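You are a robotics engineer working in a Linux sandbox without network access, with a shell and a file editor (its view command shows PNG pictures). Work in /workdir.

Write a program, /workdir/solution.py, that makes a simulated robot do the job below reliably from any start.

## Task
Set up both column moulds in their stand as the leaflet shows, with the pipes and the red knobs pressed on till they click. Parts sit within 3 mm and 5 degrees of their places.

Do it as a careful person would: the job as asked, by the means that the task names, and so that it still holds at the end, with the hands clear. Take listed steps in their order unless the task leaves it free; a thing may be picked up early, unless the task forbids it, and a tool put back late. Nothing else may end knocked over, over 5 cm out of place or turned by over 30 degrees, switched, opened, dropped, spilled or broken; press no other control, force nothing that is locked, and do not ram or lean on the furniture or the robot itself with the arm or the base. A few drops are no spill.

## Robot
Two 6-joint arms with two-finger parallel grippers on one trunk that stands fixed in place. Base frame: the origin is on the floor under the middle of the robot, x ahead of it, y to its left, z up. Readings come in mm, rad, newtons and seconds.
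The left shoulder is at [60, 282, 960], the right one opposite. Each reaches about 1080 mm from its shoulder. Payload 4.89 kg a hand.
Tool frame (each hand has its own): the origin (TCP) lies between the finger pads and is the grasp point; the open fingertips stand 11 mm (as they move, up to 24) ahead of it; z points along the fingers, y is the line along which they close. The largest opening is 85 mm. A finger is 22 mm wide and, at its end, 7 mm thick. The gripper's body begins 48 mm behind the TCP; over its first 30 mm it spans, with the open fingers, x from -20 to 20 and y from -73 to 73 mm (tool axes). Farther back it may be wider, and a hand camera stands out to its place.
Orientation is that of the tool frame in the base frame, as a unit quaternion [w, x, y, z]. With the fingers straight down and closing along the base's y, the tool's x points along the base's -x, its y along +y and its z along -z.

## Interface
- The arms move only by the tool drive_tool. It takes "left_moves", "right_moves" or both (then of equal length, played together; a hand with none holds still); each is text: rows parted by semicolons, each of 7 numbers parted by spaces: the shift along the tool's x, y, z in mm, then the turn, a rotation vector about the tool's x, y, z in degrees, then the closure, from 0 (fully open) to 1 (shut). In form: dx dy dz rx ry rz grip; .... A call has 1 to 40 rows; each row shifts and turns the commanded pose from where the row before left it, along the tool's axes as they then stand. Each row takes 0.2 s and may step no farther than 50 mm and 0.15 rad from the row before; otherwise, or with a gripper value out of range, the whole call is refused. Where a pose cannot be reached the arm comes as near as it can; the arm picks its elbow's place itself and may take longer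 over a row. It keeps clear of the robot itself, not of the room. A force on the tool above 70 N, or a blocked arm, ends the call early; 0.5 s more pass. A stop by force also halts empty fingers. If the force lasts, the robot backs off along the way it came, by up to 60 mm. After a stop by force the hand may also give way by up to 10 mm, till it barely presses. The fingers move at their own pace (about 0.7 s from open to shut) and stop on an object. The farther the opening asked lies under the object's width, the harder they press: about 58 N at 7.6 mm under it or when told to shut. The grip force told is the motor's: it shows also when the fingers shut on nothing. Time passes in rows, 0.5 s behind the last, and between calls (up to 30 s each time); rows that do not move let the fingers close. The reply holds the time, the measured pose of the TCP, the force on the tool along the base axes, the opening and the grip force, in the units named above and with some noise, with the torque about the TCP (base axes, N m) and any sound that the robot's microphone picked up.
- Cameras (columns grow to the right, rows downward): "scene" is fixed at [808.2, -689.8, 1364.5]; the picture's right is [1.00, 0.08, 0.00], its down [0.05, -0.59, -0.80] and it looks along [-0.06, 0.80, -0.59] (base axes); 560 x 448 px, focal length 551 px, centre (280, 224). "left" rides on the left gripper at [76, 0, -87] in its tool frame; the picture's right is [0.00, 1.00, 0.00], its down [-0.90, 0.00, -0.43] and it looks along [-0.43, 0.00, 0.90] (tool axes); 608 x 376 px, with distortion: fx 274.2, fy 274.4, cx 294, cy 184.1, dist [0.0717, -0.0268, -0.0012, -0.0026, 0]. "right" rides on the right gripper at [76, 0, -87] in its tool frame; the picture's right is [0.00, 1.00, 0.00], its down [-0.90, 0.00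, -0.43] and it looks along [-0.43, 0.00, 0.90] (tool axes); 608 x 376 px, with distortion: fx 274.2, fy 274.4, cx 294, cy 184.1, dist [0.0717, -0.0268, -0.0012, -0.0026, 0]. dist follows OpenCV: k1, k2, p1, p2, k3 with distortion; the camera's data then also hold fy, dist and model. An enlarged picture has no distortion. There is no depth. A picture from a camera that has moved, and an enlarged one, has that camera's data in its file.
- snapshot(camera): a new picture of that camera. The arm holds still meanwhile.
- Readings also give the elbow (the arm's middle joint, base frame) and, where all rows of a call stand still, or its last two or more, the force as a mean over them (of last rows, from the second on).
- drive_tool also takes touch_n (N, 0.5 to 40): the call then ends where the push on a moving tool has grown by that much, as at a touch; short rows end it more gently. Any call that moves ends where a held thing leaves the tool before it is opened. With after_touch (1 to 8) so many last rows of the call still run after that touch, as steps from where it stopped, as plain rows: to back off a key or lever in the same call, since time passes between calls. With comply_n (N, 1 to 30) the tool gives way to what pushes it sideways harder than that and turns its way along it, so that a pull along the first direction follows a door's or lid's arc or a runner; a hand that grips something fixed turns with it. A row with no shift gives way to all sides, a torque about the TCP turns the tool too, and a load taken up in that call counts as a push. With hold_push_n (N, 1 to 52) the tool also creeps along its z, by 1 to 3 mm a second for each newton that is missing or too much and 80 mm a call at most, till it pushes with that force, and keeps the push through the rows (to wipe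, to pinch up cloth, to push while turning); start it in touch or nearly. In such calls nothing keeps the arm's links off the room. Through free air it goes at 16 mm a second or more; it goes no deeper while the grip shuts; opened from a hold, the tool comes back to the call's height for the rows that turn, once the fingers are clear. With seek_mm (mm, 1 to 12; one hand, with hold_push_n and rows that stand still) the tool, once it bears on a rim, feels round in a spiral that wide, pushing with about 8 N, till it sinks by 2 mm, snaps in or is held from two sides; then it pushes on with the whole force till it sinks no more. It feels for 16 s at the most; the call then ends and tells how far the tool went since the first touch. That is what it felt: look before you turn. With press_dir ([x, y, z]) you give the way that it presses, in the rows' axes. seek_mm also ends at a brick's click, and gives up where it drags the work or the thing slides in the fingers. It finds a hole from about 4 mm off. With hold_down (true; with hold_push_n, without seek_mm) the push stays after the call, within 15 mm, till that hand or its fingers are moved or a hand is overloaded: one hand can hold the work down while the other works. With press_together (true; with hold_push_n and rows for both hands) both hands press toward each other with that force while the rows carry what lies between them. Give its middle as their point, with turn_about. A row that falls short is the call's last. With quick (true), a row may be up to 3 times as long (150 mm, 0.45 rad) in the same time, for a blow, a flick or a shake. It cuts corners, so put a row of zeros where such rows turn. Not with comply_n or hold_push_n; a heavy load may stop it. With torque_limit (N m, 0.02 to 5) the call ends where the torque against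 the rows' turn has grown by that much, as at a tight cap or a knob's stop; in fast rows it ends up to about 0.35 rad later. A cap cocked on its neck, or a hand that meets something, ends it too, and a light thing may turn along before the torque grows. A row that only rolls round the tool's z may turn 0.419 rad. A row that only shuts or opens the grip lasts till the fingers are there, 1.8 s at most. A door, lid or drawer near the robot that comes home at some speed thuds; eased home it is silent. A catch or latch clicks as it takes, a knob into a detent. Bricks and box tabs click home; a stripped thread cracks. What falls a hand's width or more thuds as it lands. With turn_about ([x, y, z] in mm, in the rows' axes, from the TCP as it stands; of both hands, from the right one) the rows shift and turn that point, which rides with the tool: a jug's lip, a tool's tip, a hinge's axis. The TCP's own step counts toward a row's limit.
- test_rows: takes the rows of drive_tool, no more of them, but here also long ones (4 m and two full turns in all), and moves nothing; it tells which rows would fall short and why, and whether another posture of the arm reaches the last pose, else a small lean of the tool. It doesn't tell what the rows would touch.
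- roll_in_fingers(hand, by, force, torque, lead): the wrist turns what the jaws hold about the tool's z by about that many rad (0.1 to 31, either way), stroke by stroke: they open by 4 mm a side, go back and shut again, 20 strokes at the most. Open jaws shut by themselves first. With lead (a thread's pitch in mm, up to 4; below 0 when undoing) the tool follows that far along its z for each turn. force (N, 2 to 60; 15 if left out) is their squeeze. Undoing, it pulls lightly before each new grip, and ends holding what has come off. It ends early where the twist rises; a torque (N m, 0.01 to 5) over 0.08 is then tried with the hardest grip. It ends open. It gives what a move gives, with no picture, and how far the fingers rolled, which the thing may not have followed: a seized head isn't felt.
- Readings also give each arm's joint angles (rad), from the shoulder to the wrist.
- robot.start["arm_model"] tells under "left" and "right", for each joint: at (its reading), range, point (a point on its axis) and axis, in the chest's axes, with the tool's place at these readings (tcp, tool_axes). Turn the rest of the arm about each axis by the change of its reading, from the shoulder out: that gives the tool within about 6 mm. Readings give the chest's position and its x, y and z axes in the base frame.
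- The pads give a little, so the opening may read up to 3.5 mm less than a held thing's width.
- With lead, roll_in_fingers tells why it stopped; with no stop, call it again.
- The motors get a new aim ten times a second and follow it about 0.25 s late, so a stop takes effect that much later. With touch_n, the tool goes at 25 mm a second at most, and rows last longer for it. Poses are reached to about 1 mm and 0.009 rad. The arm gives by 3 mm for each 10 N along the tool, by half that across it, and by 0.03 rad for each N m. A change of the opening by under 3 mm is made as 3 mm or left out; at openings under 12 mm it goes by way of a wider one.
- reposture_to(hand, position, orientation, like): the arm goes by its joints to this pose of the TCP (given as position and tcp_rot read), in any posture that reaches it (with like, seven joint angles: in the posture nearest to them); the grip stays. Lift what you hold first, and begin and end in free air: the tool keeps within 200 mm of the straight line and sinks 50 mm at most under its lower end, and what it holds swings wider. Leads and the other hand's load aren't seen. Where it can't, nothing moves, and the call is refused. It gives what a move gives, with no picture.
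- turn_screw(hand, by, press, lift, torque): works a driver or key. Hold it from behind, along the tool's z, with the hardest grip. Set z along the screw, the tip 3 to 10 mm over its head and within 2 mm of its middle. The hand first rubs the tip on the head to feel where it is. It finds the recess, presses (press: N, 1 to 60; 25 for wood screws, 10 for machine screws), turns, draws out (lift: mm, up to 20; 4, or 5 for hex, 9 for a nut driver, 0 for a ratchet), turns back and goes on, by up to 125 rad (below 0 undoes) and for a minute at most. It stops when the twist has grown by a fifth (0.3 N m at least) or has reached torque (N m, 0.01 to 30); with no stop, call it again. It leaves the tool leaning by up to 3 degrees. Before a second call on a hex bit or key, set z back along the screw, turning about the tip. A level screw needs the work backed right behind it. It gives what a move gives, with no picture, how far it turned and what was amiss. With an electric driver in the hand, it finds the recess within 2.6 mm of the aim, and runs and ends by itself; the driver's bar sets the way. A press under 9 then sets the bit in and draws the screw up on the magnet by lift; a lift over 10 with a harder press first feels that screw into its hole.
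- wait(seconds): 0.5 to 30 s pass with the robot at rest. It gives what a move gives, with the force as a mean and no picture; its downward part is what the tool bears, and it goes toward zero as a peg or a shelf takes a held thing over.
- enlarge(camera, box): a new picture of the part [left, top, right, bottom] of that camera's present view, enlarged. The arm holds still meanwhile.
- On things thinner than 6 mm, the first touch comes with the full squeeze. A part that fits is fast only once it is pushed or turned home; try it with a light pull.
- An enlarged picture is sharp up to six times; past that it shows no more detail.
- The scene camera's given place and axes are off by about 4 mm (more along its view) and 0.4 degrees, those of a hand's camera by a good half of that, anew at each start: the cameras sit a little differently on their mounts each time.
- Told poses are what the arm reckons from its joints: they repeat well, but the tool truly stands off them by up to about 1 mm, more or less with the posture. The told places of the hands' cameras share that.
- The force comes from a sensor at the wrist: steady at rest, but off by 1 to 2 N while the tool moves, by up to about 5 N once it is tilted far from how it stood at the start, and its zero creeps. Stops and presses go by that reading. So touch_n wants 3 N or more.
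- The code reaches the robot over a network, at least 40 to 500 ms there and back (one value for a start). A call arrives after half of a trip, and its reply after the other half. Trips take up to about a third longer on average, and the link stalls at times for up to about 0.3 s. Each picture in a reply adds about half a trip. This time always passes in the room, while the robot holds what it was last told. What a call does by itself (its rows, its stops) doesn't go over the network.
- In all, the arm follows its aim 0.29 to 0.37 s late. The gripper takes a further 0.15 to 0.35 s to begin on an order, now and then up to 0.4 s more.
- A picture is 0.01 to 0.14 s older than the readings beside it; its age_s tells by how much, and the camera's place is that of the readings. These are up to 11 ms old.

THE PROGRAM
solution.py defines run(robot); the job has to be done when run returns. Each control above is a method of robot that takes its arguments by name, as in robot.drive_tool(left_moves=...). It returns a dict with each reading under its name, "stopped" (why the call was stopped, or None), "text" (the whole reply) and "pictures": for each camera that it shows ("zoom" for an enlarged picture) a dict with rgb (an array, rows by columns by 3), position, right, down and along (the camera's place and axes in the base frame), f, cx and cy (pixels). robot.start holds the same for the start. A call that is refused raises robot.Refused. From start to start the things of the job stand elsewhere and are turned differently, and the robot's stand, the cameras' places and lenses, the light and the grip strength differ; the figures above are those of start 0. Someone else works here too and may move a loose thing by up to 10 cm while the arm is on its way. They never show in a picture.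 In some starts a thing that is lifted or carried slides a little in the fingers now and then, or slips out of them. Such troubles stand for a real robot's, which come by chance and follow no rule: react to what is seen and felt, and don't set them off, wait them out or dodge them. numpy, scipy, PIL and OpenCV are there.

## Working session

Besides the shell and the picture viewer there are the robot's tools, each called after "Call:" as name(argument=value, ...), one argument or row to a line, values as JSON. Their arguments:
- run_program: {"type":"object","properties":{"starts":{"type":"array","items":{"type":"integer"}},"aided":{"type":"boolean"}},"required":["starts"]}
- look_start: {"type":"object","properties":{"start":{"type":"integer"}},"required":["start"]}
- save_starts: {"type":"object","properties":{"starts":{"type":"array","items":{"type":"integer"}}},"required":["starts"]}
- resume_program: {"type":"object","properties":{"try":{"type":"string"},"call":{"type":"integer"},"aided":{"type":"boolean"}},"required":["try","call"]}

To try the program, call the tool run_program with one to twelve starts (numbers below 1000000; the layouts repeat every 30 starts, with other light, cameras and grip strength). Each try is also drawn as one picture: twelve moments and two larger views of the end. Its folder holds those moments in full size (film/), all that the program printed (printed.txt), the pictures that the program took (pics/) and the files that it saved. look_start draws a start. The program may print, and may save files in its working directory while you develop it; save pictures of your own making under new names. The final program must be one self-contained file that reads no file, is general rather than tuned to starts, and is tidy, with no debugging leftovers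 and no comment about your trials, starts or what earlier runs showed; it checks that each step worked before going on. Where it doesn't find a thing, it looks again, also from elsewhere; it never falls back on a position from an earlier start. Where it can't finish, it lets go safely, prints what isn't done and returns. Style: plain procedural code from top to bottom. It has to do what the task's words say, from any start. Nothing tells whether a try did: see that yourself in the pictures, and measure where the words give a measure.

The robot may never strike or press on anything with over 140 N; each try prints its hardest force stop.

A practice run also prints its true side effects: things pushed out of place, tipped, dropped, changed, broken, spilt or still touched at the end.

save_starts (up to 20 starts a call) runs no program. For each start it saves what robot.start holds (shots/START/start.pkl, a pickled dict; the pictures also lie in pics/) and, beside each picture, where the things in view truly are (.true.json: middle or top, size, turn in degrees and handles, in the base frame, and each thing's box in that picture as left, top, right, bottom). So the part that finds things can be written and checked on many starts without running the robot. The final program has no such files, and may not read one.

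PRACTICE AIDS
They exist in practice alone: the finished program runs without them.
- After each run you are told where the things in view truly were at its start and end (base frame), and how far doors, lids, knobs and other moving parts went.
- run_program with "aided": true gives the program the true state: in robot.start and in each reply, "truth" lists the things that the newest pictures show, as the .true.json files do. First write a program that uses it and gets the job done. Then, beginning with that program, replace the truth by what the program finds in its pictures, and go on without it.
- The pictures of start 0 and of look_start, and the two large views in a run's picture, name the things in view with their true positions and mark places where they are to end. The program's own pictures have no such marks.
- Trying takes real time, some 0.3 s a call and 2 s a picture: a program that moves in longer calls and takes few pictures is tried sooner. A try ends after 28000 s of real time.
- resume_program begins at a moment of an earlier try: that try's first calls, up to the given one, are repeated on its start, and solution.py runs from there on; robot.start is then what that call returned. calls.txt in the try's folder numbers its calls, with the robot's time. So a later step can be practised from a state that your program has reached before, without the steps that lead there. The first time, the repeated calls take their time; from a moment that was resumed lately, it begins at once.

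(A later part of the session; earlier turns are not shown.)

View /workdir/tmp/a.png

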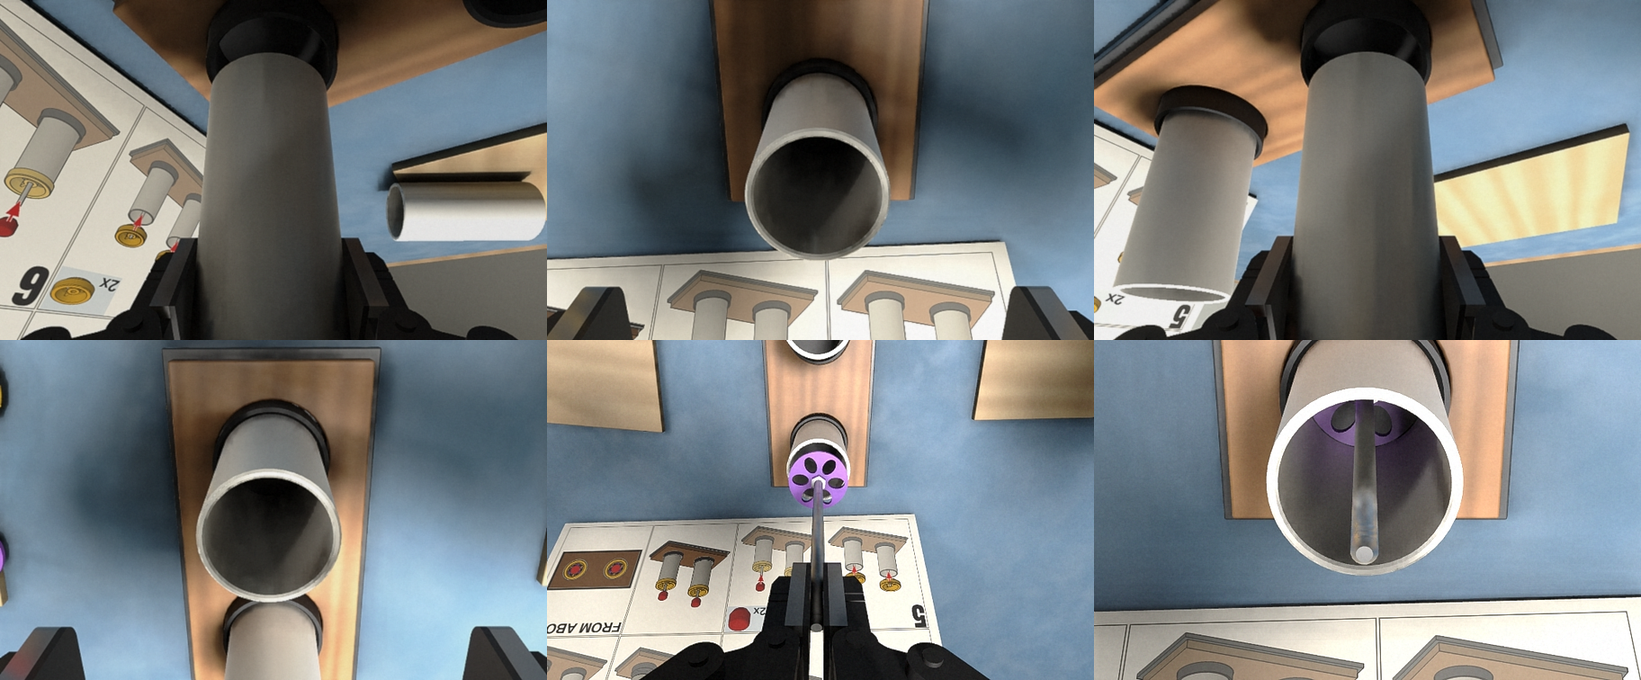

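```bash
cd /workdir
mkdir -p src; cat > src/a_head.py <<'EOF'
"""Set up two pull-through column moulds: cups, pipes, rods, lids and knobs, in that order.

Lengths are in mm, in the base frame. A pose is a pair (position, rotation matrix). A part's frame
has its origin in the middle of its foot and z along its axis, as it stands in the finished mould.
"""
import cv2
import numpy as np
from scipy.optimize import least_squares
from scipy.spatial.transform import Rotation

UP = np.array([0.0, 0.0, 1.0])
HANDS = ("left", "right")
OTHER = {"left": "right", "right": "left"}
SIDE = {"left": 1.0, "right": -1.0}

# The robot: arm lengths, the hand camera in the tool frame, the fingertips' lead by opening.
UPPER_ARM, FOREARM, WRIST_ASIDE, WRIST_LINK, WRIST_TO_TCP = 425.0, 392.0, 135.0, 100.0, 242.0
CAMERA_AT = np.array([76.0, 0.0, -87.0])
CAMERA_AXES = Rotation.from_euler("y", 25.5, degrees=True).as_matrix()[[1, 0, 2]] * [[1], [-1], [1]]
FULL_OPENING = 85.0
TIP_LEAD = ([0, 25, 40, 55, 70, 85], [24.2, 23.8, 22.6, 20.3, 16.6, 11.3])

# The things. Profiles are (radius, height), anticlockwise round the material: the outside first.
ORDER = ("cup", "pipe", "rod", "lid", "knob")
OUTSIDE = {
    "cup": [(0, 0), (29, 0), (29, 25)],
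    "pipe": [(23, 0), (25, 0), (25, 110)],
    "rod": [(0, 0), (21, 0), (21, 3), (3, 3), (3, 154), (2.2, 155)],
    "lid": [(19, 0), (21, 0), (22, 1.5), (22, 7), (28, 7), (28, 17), (27, 18)],
    "knob": [(5, 0), (8, 0), (12, 6), (11.5, 19), (10.7, 21), (8.5, 22)],
}
INSIDE = {
    "cup": [(27, 25), (25.5, 22), (25.5, 4), (0, 4)],
    "pipe": [(23, 110)],
    "rod": [(0, 155)],
    "lid": [(22, 18)],
    "knob": [(0, 22), (0, 12), (3, 12), (3, 2.5)],
}
RADIUS = {kind: max(r for r, _ in OUTSIDE[kind]) for kind in ORDER}
LENGTH = {kind: max(h for _, h in OUTSIDE[kind]) for kind in ORDER}
STAND_TOP, STAND_HALF, HOLE_APART, HOLE_RADIUS = 20.0, (100.0, 50.0), 104.0, 29.8
BOARD = 9.0
LEAFLET_WIDTH, LEAFLET_LEAN, LEAFLET_HEIGHT = 420.0, 135.0, 265.0
NOMINAL_TABLE = 740.0

state = {}


# ---------------------------------------------------------------- geometry

def unit(v):
    return v / (np.linalg.norm(v, axis=-1, keepdims=True) + 1e-12)


def turn(rotvec):
    return Rotation.from_rotvec(rotvec).as_matrix()


def spin(degrees):
    return turn(UP * np.radians(degrees))


def rotvec(R):
    return Rotation.from_matrix(R).as_rotvec()


def angle(a, b):
    return np.degrees(np.arccos(np.clip(unit(a) @ unit(b), -1, 1)))


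def swing(a, b):
    """The smallest rotation that takes direction a to direction b."""
    axis = np.cross(unit(a), unit(b))
    if np.linalg.norm(axis) < 1e-9:
        axis = np.cross(a, [0.0, 1.0, 0.0] if abs(unit(a)[1]) < 0.9 else UP)
    return turn(unit(axis) * np.radians(angle(a, b)))


def fingers_down(yaw=0.0, tilt=0.0):
    """Tool orientation; a positive tilt lifts the camera's side."""
    return spin(yaw) @ np.diag([-1.0, 1.0, -1.0]) @ turn([0, np.radians(tilt), 0])


def level(v):
    return np.asarray(v) * [1.0, 1.0, 0.0]


def apart(a, b):
    return np.linalg.norm(level(a - b), axis=-1)


def to_base(pose, points):
    return pose[0] + np.asarray(points) @ pose[1].T


def to_local(pose, points):
    return (points - pose[0]) @ pose[1]


def shifted(pose, by):
    return pose[0] + by, pose[1]


def between(a, b, share):
    return a[0] + share * (b[0] - a[0]), turn(share * rotvec(b[1] @ a[1].T)) @ a[1]


def steps_between(a, b, step, step_turn):
    count = max(np.linalg.norm(b[0] - a[0]) / step, np.linalg.norm(rotvec(b[1] @ a[1].T)) / step_turn, 1)
    count = int(np.ceil(count))
    return [between(a, b, (k + 1) / count) for k in range(count)]


def tip_lead(opening):
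    return float(np.interp(opening, *TIP_LEAD))


def gripper_boxes(opening):
    """Low and high corners of the hand's boxes in the tool frame: 4 for the fingers, then the body."""
    y, tip = opening / 2, tip_lead(opening)
    halves = [((-11, y, tip - 38), (11, y + 7.5, tip)), ((-11, y, tip - 42), (11, y + 13, tip - 6)),
              ((-18, y * 0.6 + 5, -70), (18, y + 33, tip - 42)), ((-20, 0, -95), (20, y * 0.2 + 63, -55))]
    boxes = []
    for low, high in halves:
        boxes += [(low, high), ((low[0], -high[1], low[2]), (high[0], -low[1], high[2]))]
    boxes += [((-20, -42, -100), (20, 42, -48)), ((-39, -39, -240), (39, 39, -100)),
              ((-55, -19, -120), (-30, 19, -80)), ((38, -16, -126), (101, 16, -81))]
    return np.array(boxes, float)


def corners(boxes):
    return np.stack([np.stack([boxes[:, i, 0], boxes[:, j, 1], boxes[:, k, 2]], -1)
                     for i in (0, 1) for j in (0, 1) for k in (0, 1)], 1)


EOF
cat > src/b_motion.py <<'EOF'
# ---------------------------------------------------------------- moving

def tool(hand):
    w, x, y, z = state["reading"][hand + "_tcp_rot"]
    return np.array(state["reading"][hand + "_position"], float), Rotation.from_quat([x, y, z, w]).as_matrix()


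def opening(hand):
    return float(state["reading"][hand + "_opening"])


def note(reply):
    """Keep a reply's readings and any click that was heard."""
    if "left_position" in reply:
        state["reading"] = reply
    sounds = [line for line in reply["text"].split("\n") if line.startswith("heard")]
    state["clicks"] += sum("snap" in line or "click" in line for line in sounds)
    return reply


def rows_for(hand, path, step, step_turn):
    """Rows that lead through the path's poses, with a still row after each of them."""
    closure = np.clip(1 - state["asked"][hand] / FULL_OPENING, 0, 1)
    rows, last = [], state["aim"][hand]
    for goal in path:
        for pose in steps_between(last, goal, step, step_turn) + [goal]:
            move = [*to_local(last, pose[0]), *np.degrees(rotvec(last[1].T @ pose[1])), closure]
            rows.append(" ".join(f"{value:.4f}" for value in move))
            last = pose
    return rows


def drive(hand, path, step=42.0, **options):
    """Move through the poses of a path. Returns None on arrival, else why the hand stopped."""
    rows = rows_for(hand, path, step, 0.14)
    for first in range(0, len(rows), 40):
        reply = note(state["robot"].drive_tool(**{hand + "_moves": ";".join(rows[first:first + 40])}, **options))
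        if reply["stopped"]:
            break
    goal, now = path[-1], tool(hand)
    short = np.linalg.norm(now[0] - goal[0]) > 3 or np.linalg.norm(rotvec(now[1] @ goal[1].T)) > 0.02
    if reply["stopped"] or short:
        state["aim"][hand] = now
        return reply["stopped"] or "fell short"
    state["aim"][hand] = between(goal, now, 0.25)
    return None


def set_opening(hand, width):
    state["asked"][hand] = float(np.clip(width, 0, FULL_OPENING))
    row = rows_for(hand, [state["aim"][hand]], 42.0, 0.14)[0]
    note(state["robot"].drive_tool(**{hand + "_moves": row}))


def posture(hand, pose):
    """The arm's links as spheres (centre, radius) and its wrist's roll in degrees; None out of reach."""
    base, z = state["shoulder"][hand], pose[1][:, 2]
    wrist = pose[0] - WRIST_TO_TCP * z
    out = apart(wrist, base)
    if out < WRIST_ASIDE + 60:
        return None
    ahead = spin(SIDE[hand] * np.degrees(np.arcsin(WRIST_ASIDE / out))) @ unit(level(wrist - base))
    across = np.cross(UP, ahead)
    link = unit(np.cross(z, across))
    knee = wrist - WRIST_LINK * link
    forward, rise = (knee - base) @ ahead, knee[2] - base[2]
    span = np.hypot(forward, rise)
    if not 190 < span < UPPER_ARM + FOREARM - 8 or abs(z @ across) > 0.9:
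        return None
    lift = np.arctan2(rise, forward) + np.arccos((UPPER_ARM ** 2 + span ** 2 - FOREARM ** 2) / (2 * UPPER_ARM * span))
    elbow = base + UPPER_ARM * (np.cos(lift) * ahead + np.sin(lift) * UP)
    joint = knee + SIDE[hand] * WRIST_ASIDE * across
    spheres = [(*(pose[0] - 90 * z), 80), (*(wrist + 60 * z), 45), (*wrist, 62), (*knee, 62), (*joint, 62)]
    spheres += [(*(joint + share * (elbow - joint)), 52) for share in (0.2, 0.4, 0.6, 0.8, 1.0)]
    roll = np.degrees(np.arctan2(pose[1][:, 1] @ link, -pose[1][:, 0] @ link))
    return np.array(spheres), roll


EOF
cat > tmp/t.py <<'EOF'
exec(open('src/a_head.py').read()+open('src/b_motion.py').read())
print(CAMERA_AXES.round(3))
state['shoulder']={'left':np.array([60,420,960.]),'right':np.array([60,-420,960.])}
for h,p,R in (('left',[628.7,284.7,997.9],fingers_down()),('right',[592.1,-259.2,1010.2],fingers_down()),('left',[422.1,99,1100.7],fingers_down(90,-40)),('right',[419.5,-169.6,999.6],fingers_down(90,0))):
    s,r=posture(h,(np.array(p),R)); print(h,s[[2,3,4,-1],:3].round(0).tolist(),np.radians(r).round(3))
EOF
python3 tmp/t.py
```

```text
[[ 0.     1.     0.   ]
 [-0.903 -0.    -0.431]
 [-0.431  0.     0.903]]
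left [[629.0, 285.0, 1240.0], [529.0, 285.0, 1240.0], [529.0, 420.0, 1240.0], [160.0, 420.0, 1373.0]] -0.001
right [[592.0, -259.0, 1252.0], [492.0, -264.0, 1252.0], [499.0, -399.0, 1252.0], [128.0, -417.0, 1379.0]] 0.048
left [[422.0, -57.0, 1286.0], [354.0, -0.0, 1333.0], [441.0, 104.0, 1333.0], [141.0, 353.0, 1372.0]] -2.397
right [[420.0, -170.0, 1242.0], [324.0, -199.0, 1242.0], [363.0, -328.0, 1242.0], [13.0, -434.0, 1382.0]] -1.276
```

```bash
cd /workdir && ls && cat src/a_head.py && cat src/b_motion.py
```

```text
exp.py
lib0.py
mont.py
pics
runs
shots
solution.py
src
start0
summ.py
tmp
"""Set up two pull-through column moulds: cups, pipes, rods, lids and knobs, in that order.

Lengths are in mm, in the base frame. A pose is a pair (position, rotation matrix). A part's frame
has its origin in the middle of its foot and z along its axis, as it stands in the finished mould.
"""
import cv2
import numpy as np
from scipy.optimize import least_squares
from scipy.spatial.transform import Rotation

UP = np.array([0.0, 0.0, 1.0])
HANDS = ("left", "right")
OTHER = {"left": "right", "right": "left"}
SIDE = {"left": 1.0, "right": -1.0}

# The robot: arm lengths, the hand camera in the tool frame, the fingertips' lead by opening.
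UPPER_ARM, FOREARM, WRIST_ASIDE, WRIST_LINK, WRIST_TO_TCP = 425.0, 392.0, 135.0, 100.0, 242.0
CAMERA_AT = np.array([76.0, 0.0, -87.0])
CAMERA_AXES = Rotation.from_euler("y", 25.5, degrees=True).as_matrix()[[1, 0, 2]] * [[1], [-1], [1]]
FULL_OPENING = 85.0
TIP_LEAD = ([0, 25, 40, 55, 70, 85], [24.2, 23.8, 22.6, 20.3, 16.6, 11.3])

# The things. Profiles are (radius, height), anticlockwise round the material: the outside first.
ORDER = ("cup", "pipe", "rod", "lid", "knob")
OUTSIDE = {
    "cup": [(0, 0), (29, 0), (29, 25)],
    "pipe": [(23, 0), (25, 0), (25, 110)],
    "rod": [(0, 0), (21, 0), (21, 3), (3, 3), (3, 154), (2.2, 155)],
    "lid": [(19, 0), (21, 0), (22, 1.5), (22, 7), (28, 7), (28, 17), (27, 18)],
    "knob": [(5, 0), (8, 0), (12, 6), (11.5, 19), (10.7, 21), (8.5, 22)],
}
INSIDE = {
    "cup": [(27, 25), (25.5, 22), (25.5, 4), (0, 4)],
    "pipe": [(23, 110)],
    "rod": [(0, 155)],
    "lid": [(22, 18)],
    "knob": [(0, 22), (0, 12), (3, 12), (3, 2.5)],
}
RADIUS = {kind: max(r for r, _ in OUTSIDE[kind]) for kind in ORDER}
LENGTH = {kind: max(h for _, h in OUTSIDE[kind]) for kind in ORDER}
STAND_TOP, STAND_HALF, HOLE_APART, HOLE_RADIUS = 20.0, (100.0, 50.0), 104.0, 29.8
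BOARD = 9.0
LEAFLET_WIDTH, LEAFLET_LEAN, LEAFLET_HEIGHT = 420.0, 135.0, 265.0
NOMINAL_TABLE = 740.0

state = {}


# ---------------------------------------------------------------- geometry

def unit(v):
    return v / (np.linalg.norm(v, axis=-1, keepdims=True) + 1e-12)


def turn(rotvec):
    return Rotation.from_rotvec(rotvec).as_matrix()


def spin(degrees):
    return turn(UP * np.radians(degrees))


def rotvec(R):
    return Rotation.from_matrix(R).as_rotvec()


def angle(a, b):
    return np.degrees(np.arccos(np.clip(unit(a) @ unit(b), -1, 1)))


def swing(a, b):
    """The smallest rotation that takes direction a to direction b."""
    axis = np.cross(unit(a), unit(b))
    if np.linalg.norm(axis) < 1e-9:
        axis = np.cross(a, [0.0, 1.0, 0.0] if abs(unit(a)[1]) < 0.9 else UP)
    return turn(unit(axis) * np.radians(angle(a, b)))


def fingers_down(yaw=0.0, tilt=0.0):
    """Tool orientation; a positive tilt lifts the camera's side."""
    return spin(yaw) @ np.diag([-1.0, 1.0, -1.0]) @ turn([0, np.radians(tilt), 0])


def level(v):
    return np.asarray(v) * [1.0, 1.0, 0.0]


def apart(a, b):
    return np.linalg.norm(level(a - b), axis=-1)


def to_base(pose, points):
    return pose[0] + np.asarray(points) @ pose[1].T


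def to_local(pose, points):
    return (points - pose[0]) @ pose[1]


def shifted(pose, by):
    return pose[0] + by, pose[1]


def between(a, b, share):
    return a[0] + share * (b[0] - a[0]), turn(share * rotvec(b[1] @ a[1].T)) @ a[1]


def steps_between(a, b, step, step_turn):
    count = max(np.linalg.norm(b[0] - a[0]) / step, np.linalg.norm(rotvec(b[1] @ a[1].T)) / step_turn, 1)
    count = int(np.ceil(count))
    return [between(a, b, (k + 1) / count) for k in range(count)]


def tip_lead(opening):
    return float(np.interp(opening, *TIP_LEAD))


def gripper_boxes(opening):
    """Low and high corners of the hand's boxes in the tool frame: 4 for the fingers, then the body."""
    y, tip = opening / 2, tip_lead(opening)
    halves = [((-11, y, tip - 38), (11, y + 7.5, tip)), ((-11, y, tip - 42), (11, y + 13, tip - 6)),
              ((-18, y * 0.6 + 5, -70), (18, y + 33, tip - 42)), ((-20, 0, -95), (20, y * 0.2 + 63, -55))]
    boxes = []
    for low, high in halves:
        boxes += [(low, high), ((low[0], -high[1], low[2]), (high[0], -low[1], high[2]))]
    boxes += [((-20, -42, -100), (20, 42, -48)), ((-39, -39, -240), (39, 39, -100)),
              ((-55, -19, -120), (-30, 19, -80)), ((38, -16, -126), (101, 16, -81))]
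    return np.array(boxes, float)


def corners(boxes):
    return np.stack([np.stack([boxes[:, i, 0], boxes[:, j, 1], boxes[:, k, 2]], -1)
                     for i in (0, 1) for j in (0, 1) for k in (0, 1)], 1)


# ---------------------------------------------------------------- moving

def tool(hand):
    w, x, y, z = state["reading"][hand + "_tcp_rot"]
    return np.array(state["reading"][hand + "_position"], float), Rotation.from_quat([x, y, z, w]).as_matrix()


def opening(hand):
    return float(state["reading"][hand + "_opening"])


def note(reply):
    """Keep a reply's readings and any click that was heard."""
    if "left_position" in reply:
        state["reading"] = reply
    sounds = [line for line in reply["text"].split("\n") if line.startswith("heard")]
    state["clicks"] += sum("snap" in line or "click" in line for line in sounds)
    return reply


def rows_for(hand, path, step, step_turn):
    """Rows that lead through the path's poses, with a still row after each of them."""
    closure = np.clip(1 - state["asked"][hand] / FULL_OPENING, 0, 1)
    rows, last = [], state["aim"][hand]
    for goal in path:
        for pose in steps_between(last, goal, step, step_turn) + [goal]:
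            move = [*to_local(last, pose[0]), *np.degrees(rotvec(last[1].T @ pose[1])), closure]
            rows.append(" ".join(f"{value:.4f}" for value in move))
            last = pose
    return rows


def drive(hand, path, step=42.0, **options):
    """Move through the poses of a path. Returns None on arrival, else why the hand stopped."""
    rows = rows_for(hand, path, step, 0.14)
    for first in range(0, len(rows), 40):
        reply = note(state["robot"].drive_tool(**{hand + "_moves": ";".join(rows[first:first + 40])}, **options))
        if reply["stopped"]:
            break
    goal, now = path[-1], tool(hand)
    short = np.linalg.norm(now[0] - goal[0]) > 3 or np.linalg.norm(rotvec(now[1] @ goal[1].T)) > 0.02
    if reply["stopped"] or short:
        state["aim"][hand] = now
        return reply["stopped"] or "fell short"
    state["aim"][hand] = between(goal, now, 0.25)
    return None


def set_opening(hand, width):
    state["asked"][hand] = float(np.clip(width, 0, FULL_OPENING))
    row = rows_for(hand, [state["aim"][hand]], 42.0, 0.14)[0]
    note(state["robot"].drive_tool(**{hand + "_moves": row}))


def posture(hand, pose):
    """The arm's links as spheres (centre, radius) and its wrist's roll in degrees; None out of reach."""
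    base, z = state["shoulder"][hand], pose[1][:, 2]
    wrist = pose[0] - WRIST_TO_TCP * z
    out = apart(wrist, base)
    if out < WRIST_ASIDE + 60:
        return None
    ahead = spin(SIDE[hand] * np.degrees(np.arcsin(WRIST_ASIDE / out))) @ unit(level(wrist - base))
    across = np.cross(UP, ahead)
    link = unit(np.cross(z, across))
    knee = wrist - WRIST_LINK * link
    forward, rise = (knee - base) @ ahead, knee[2] - base[2]
    span = np.hypot(forward, rise)
    if not 190 < span < UPPER_ARM + FOREARM - 8 or abs(z @ across) > 0.9:
        return None
    lift = np.arctan2(rise, forward) + np.arccos((UPPER_ARM ** 2 + span ** 2 - FOREARM ** 2) / (2 * UPPER_ARM * span))
    elbow = base + UPPER_ARM * (np.cos(lift) * ahead + np.sin(lift) * UP)
    joint = knee + SIDE[hand] * WRIST_ASIDE * across
    spheres = [(*(pose[0] - 90 * z), 80), (*(wrist + 60 * z), 45), (*wrist, 62), (*knee, 62), (*joint, 62)]
    spheres += [(*(joint + share * (elbow - joint)), 52) for share in (0.2, 0.4, 0.6, 0.8, 1.0)]
    roll = np.degrees(np.arctan2(pose[1][:, 1] @ link, -pose[1][:, 0] @ link))
    return np.array(spheres), roll
```

```bash
cd /workdir && cat summ.py && python3 summ.py | head -150
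```

```text
import json,pickle,numpy as np
sz={}
for s in range(20):
    st=pickle.load(open(f'shots/{s}/start.pkl','rb'))
    T={}
    for c in ['scene','left','right']:
        for t in json.load(open(f'shots/{s}/pics/000_{c}.true.json'))['things']:
            T[(t['name'],tuple(t.get('centre',t.get('top',[0]))))]=t
    print('start',s,'cam',st['pictures']['scene']['position'],'L',st['left_position'],'R',st['right_position'])
    o={}
    for k,t in sorted(T.items()):
        if 'yaw' not in t:
            if s==1: print('   other',t)
            continue
        o.setdefault(t['name'],[]).append(f"{[int(x) for x in t['centre']]} y{t['yaw']:.0f}".replace(', ',',')+(f" t{t['tilt']}" if t['tilt'] else ''))
    print('   ', ' | '.join((k.split()[-1] if 'board' not in k else k)+': '+', '.join(v) for k,v in o.items()))
    for t in T.values():
        if 'size' in t and t['size']!=sz.setdefault(t['name'],t['size']): print('    size',t['name'],t['size'])
start 0 cam [ 808.2 -689.8 1364.5] L [628.7, 284.7, 997.9] R [592.1, -259.2, 1010.2]
    leaflet: [981,239,873] y-51 | pipe: [575,203,774] y13 t90, [646,248,774] y-5 t91 | stand: [763,99,750] y98 | cup: [460,215,761] y-41, [514,143,761] y138 | lid: [787,-196,758] y45, [826,-89,758] y-48 | pipe board: [534,220,744] y-41 | knob: [880,-240,760] y135, [913,-80,760] y70 | rod: [952,-22,826] y161, [1002,-118,826] y-45 | rod board: [905,-141,744] y-45
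start 1 cam [  82.7  839.3 1227.8] L [605.8, 161.3, 1047.6] R [616.1, -339.5, 1057.6]
   other {'name': 'face cloth', 'centre': [611.0, -507.0, 760.0], 'corners': [[589.0, -650.0, 743.0], [674.0, -612.0, 758.0], [708.0, -446.0, 745.0], [564.0, -420.0, 743.0]], 'top_z': 798.0, 'own_corners': [[631.0, -433.0, 745.0], [555.0, -496.0, 743.0], [589.0, -650.0, 743.0], [708.0, -446.0, 745.0]], 'lies_open': 0.35, 'box': [57, 53, 238, 170]}
    leaflet: [758,-27,873] y-97 | pipe: [505,410,774] y170 t90, [672,211,765] y172 t90 | stand: [493,41,750] y-3 | cup: [384,407,761] y-98, [443,257,761] y73 | lid: [317,-84,749] y-10, [439,-181,758] y17 | pipe board: [428,349,744] y-98 | knob: [360,-268,760] y103, [547,-168,760] y78 | rod: [429,-259,826] y44, [528,-228,826] y-77 | rod board: [434,-197,744] y-77
start 2 cam [ 331.9  780.4 1477. ] L [546.1, 124.6, 1004.0] R [707.9, -353.9, 1029.3]
    leaflet: [910,70,873] y-93 | pipe: [644,378,774] y17 t90, [698,431,774] y176 t90 | stand: [625,48,750] y-2 | cup: [550,410,761] y-70, [572,327,761] y-58 | lid: [463,-118,758] y-151, [565,-135,758] y-92 | pipe board: [617,379,744] y-70 | knob: [479,-236,760] y88, [633,-342,751] y-113 t180 | rod: [644,-102,826] y166, [652,-242,826] y-92 | rod board: [568,-187,744] y-92
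start 3 cam [-1.0000e+00  6.8580e+02  1.5389e+03] L [576.9, 210.3, 1012.8] R [656.4, -405.9, 1075.9]
    leaflet: [758,-25,873] y-94 | pipe: [470,332,774] y-97 t90, [510,436,774] y-7 t90 | stand: [509,31,750] y7 | cup: [372,251,761] y12, [383,397,761] y-82 | lid: [349,-89,755] y174 t19, [436,-222,758] y12 | pipe board: [441,353,744] y-82 | knob: [360,-251,760] y88, [414,-123,760] y-133 | rod: [525,-131,826] y-168, [533,-257,826] y-92 | rod board: [450,-202,744] y-92
start 4 cam [  87.1  682.  1452.5] L [644.7, 50.1, 1003.1] R [522.2, -443.6, 1041.5]
    leaflet: [718,90,873] y-88 | pipe: [413,381,774] y78 t90, [420,304,774] y69 t90 | stand: [443,14,750] y-13 | cup: [286,257,761] y-86, [326,336,761] y-86 | lid: [260,-349,755] y5 t18, [383,-328,758] y-27 | pipe board: [381,288,744] y-86 | knob: [306,-324,760] y95, [370,-168,760] y92 | rod: [466,-189,826] y76, [479,-310,826] y-85 | rod board: [390,-265,744] y-85
start 5 cam [ 222.  -100.6 1769.8] L [559.1, 24.8, 1050.7] R [512.3, -381.8, 1002.3]
    leaflet: [723,19,873] y-89 | pipe: [411,297,774] y-54 t90, [416,209,774] y134 t90 | stand: [453,-20,750] y172 | cup: [308,234,761] y0, [330,322,761] y-92 | lid: [369,-324,758] y148, [400,-232,758] y84 | pipe board: [380,268,744] y-92 | knob: [293,-276,760] y73, [321,-201,760] y-158 | rod: [459,-326,826] y-107, [472,-183,826] y-101 | rod board: [392,-252,744] y-107
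start 6 cam [ -48.4  763.2 1424.5] L [559.5, 341.1, 1053.3] R [549.5, -111.0, 1070.9]
    leaflet: [740,91,873] y-95 | pipe: [428,509,774] y30 t90, [492,522,774] y-169 t90 | stand: [488,125,750] y172 | cup: [345,348,761] y-61, [351,496,761] y-80 | lid: [346,-40,758] y163, [496,-98,758] y172 | pipe board: [411,454,744] y-80 | knob: [338,-153,760] y85, [426,-13,760] y-68 | rod: [511,-167,826] y-95, [522,-18,826] y-177 | rod board: [430,-108,744] y-95
start 7 cam [ 145.6 -633.5 1368.5] L [711.5, 354.4, 983.0] R [606.2, -257.7, 1062.5]
    leaflet: [718,125,873] y-84 | pipe: [409,318,774] y24 t90, [495,345,774] y140 t90 | stand: [436,105,750] y-99 | cup: [312,349,761] y91, [320,434,761] y-76 | lid: [379,-214,758] y-170, [395,-59,758] y-114 | pipe board: [384,396,744] y-76 | knob: [310,-196,760] y93, [334,-131,760] y-8 | rod: [310,-70,826] y146, [483,-187,826] y-87 | rod board: [395,-139,744] y-87
start 8 cam [ 123.3 -707.2 1428.6] L [600.9, 124.3, 1058.5] R [596.3, -358.2, 1010.6]
    leaflet: [692,76,873] y-80 | pipe: [444,329,774] y33 t90, [476,236,774] y-63 t90 | stand: [423,42,750] y-133 | cup: [323,218,761] y167, [345,328,761] y-90 | lid: [388,-301,758] y117, [391,-178,758] y-92 | pipe board: [398,277,744] y-89 | knob: [305,-279,760] y88, [318,-184,760] y-166 | rod: [478,-284,826] y-92, [503,-191,826] y27 | rod board: [395,-230,744] y-92
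start 9 cam [ 156.9  730.1 1410.3] L [553.7, 87.9, 1034.2] R [625.2, -502.4, 1004.1]
    leaflet: [759,8,873] y-96 | pipe: [537,327,774] y-15 t90, [550,230,774] y57 t90 | stand: [487,-19,750] y171 | cup: [408,347,761] y-91, [443,192,761] y-49 t21 | lid: [417,-341,758] y-129, [485,-180,755] y83 t20 | pipe board: [459,294,744] y-91 | knob: [343,-327,760] y84, [369,-182,760] y-175 | rod: [515,-344,826] y-96, [548,-267,826] y58 | rod board: [436,-284,744] y-96
start 10 cam [  17.6  961.1 1266.6] L [670.7, 256.7, 1064.2] R [680.7, -282.3, 982.6]
    leaflet: [711,201,873] y-78 | pipe: [440,468,774] y-127 t90, [531,327,771] y-58 t97 | stand: [401,135,750] y-159 | cup: [330,421,761] y-77, [335,320,761] y2 | lid: [337,-44,758] y40, [359,-168,758] y85 | pipe board: [392,382,744] y-77 | knob: [281,-152,760] y-113, [303,-193,760] y88 | rod: [420,-93,826] y132, [476,-200,826] y-92 | rod board: [393,-144,744] y-92
start 11 cam [ 161.7  767.1 1456.3] L [569.5, 208.7, 1049.8] R [488.0, -342.3, 1057.1]
    leaflet: [723,62,873] y-87 | pipe: [417,346,774] y-106 t90, [544,289,765] y19 t90 | stand: [473,26,750] y-11 | cup: [286,286,760] y161 t18, [354,431,761] y-96 | lid: [293,-174,758] y-42, [377,-139,758] y-87 | pipe board: [400,374,744] y-96 | knob: [277,-53,751] y4 t180, [299,-247,760] y93 | rod: [472,-238,826] y-87, [502,-174,826] y158 | rod board: [384,-190,744] y-87
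start 12 cam [ -32.8  647.8 1484.2] L [553.6, 86.1, 1041.0] R [593.0, -463.7, 996.9]
    leaflet: [718,-13,873] y-103 | pipe: [395,386,774] y-76 t90, [442,250,774] y-99 t90 | stand: [405,9,750] y-179 | cup: [287,245,761] y-78, [300,382,761] y-88 | lid: [372,-259,758] y68, [405,-137,758] y-50 | pipe board: [354,331,744] y-88 | knob: [305,-231,760] y89, [312,-96,760] y-98 | rod: [478,-234,826] y-91, [503,-135,826] y-46 | rod board: [393,-180,744] y-91
start 13 cam [ 308.8  978.3 1657.9] L [649.2, 240.9, 1052.0] R [500.2, -318.5, 1042.9]
    pipe: [733,329,774] y-11 t90, [777,413,774] y83 t90 | stand: [748,65,750] y112 | cup: [579,317,760] y108 t18, [641,392,761] y-96 | lid: [646,-186,758] y-38, [665,-287,758] y-135 | pipe board: [687,335,744] y-96 | knob: [589,-252,760] y97, [618,-113,760] y132 | rod: [748,-127,826] y-83, [761,-231,826] y-83 | rod board: [670,-190,744] y-83
start 14 cam [  97.5  795.7 1537.8] L [584.8, 154.2, 1035.8] R [677.0, -402.9, 988.8]
    leaflet: [709,-22,873] y-88 | pipe: [431,423,774] y-10 t90, [459,286,774] y62 t90 | stand: [470,71,750] y0 | cup: [302,245,761] y37, [344,382,761] y-88 | lid: [381,-92,758] y26, [383,-218,758] y49 | pipe board: [398,331,744] y-88 | knob: [269,-84,760] y-49, [289,-230,760] y85 | rod: [462,-244,826] y-95, [475,-106,826] y145 | rod board: [381,-185,744] y-95
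start 15 cam [ 322.7  815.3 1487.5] L [550.5, 104.3, 984.8] R [623.1, -422.4, 1077.7]
    leaflet: [710,41,873] y-103 | pipe: [470,237,774] y-88 t90, [498,391,774] y-16 t90 | stand: [428,76,750] y125 | cup: [346,323,761] y162, [364,397,761] y-104 | lid: [391,-286,758] y-88, [398,-196,758] y45 | pipe board: [402,334,744] y-104 | knob: [308,-288,760] y92, [328,-225,760] y-58 | rod: [481,-284,826] y-88, [506,-137,826] y-10 | rod board: [394,-234,744] y-88
start 16 cam [ 121.3  736.6 1539.9] L [532.0, 176.3, 1006.4] R [705.6, -270.7, 992.8]
    leaflet: [710,86,873] y-87 | pipe: [418,344,774] y178 t90, [440,440,774] y-111 t90 | stand: [468,80,750] y25 | cup: [300,433,761] y-87, [322,341,761] y100 | lid: [257,-130,757] y154 t25, [386,-193,758] y-87 | pipe board: [354,383,744] y-87 | knob: [303,-199,760] y93, [478,-136,760] y-68 | rod: [470,-84,826] y-87, [476,-188,826] y-87 | rod board: [388,-141,744] y-87
start 17 cam [ 135.   -47.4 1901.5] L [548.1, 117.7, 985.6] R [623.1, -412.5, 1078.2]
    leaflet: [708,-24,873] y-92 | pipe: [431,259,774] y-121 t90, [434,333,774] y-133 t90 | stand: [405,53,750] y92 | cup: [288,245,759] y81 t15, [329,401,761] y-104 | lid: [387,-229,758] y-91, [389,-125,758] y-91 | pipe board: [367,339,744] y-104 | knob: [232,-217,754] y50 t125, [304,-228,760] y89 | rod: [461,-162,826] y27, [477,-231,826] y-91 | rod board: [393,-178,744] y-91
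start 18 cam [ -23.7  712.2 1471.9] L [547.6, 118.6, 1041.2] R [483.3, -375.2, 1012.1]
    leaflet: [702,101,873] y-88 | pipe: [448,321,774] y-101 t90, [465,420,773] y45 t99 | stand: [466,53,750] y70 | cup: [298,283,761] y-67, [344,379,761] y-95 | lid: [375,-148,758] y-85, [385,-252,758] y-85 | pipe board: [391,322,744] y-95 | knob: [264,-142,760] y-74, [302,-259,760] y95 | rod: [475,-243,826] y-85, [482,-173,826] y-169 | rod board: [385,-199,744] y-85
start 19 cam [ -21.8  727.3 1436.6] L [554.6, 79.8, 994.4] R [571.3, -556.6, 1021.4]
    leaflet: [694,18,873] y-94 | pipe: [458,225,804] y97, [471,350,774] y-55 t90 | stand: [426,16,750] y13 | cup: [319,176,761] y-41, [342,316,761] y-83 | lid: [371,-348,756] y14 t23, [375,-136,756] y59 t23 | pipe board: [400,270,744] y-83 | knob: [301,-294,760] y90 | rod: [474,-294,826] y-90, [507,-149,826] y152 | rod board: [389,-242,744] y-90
```

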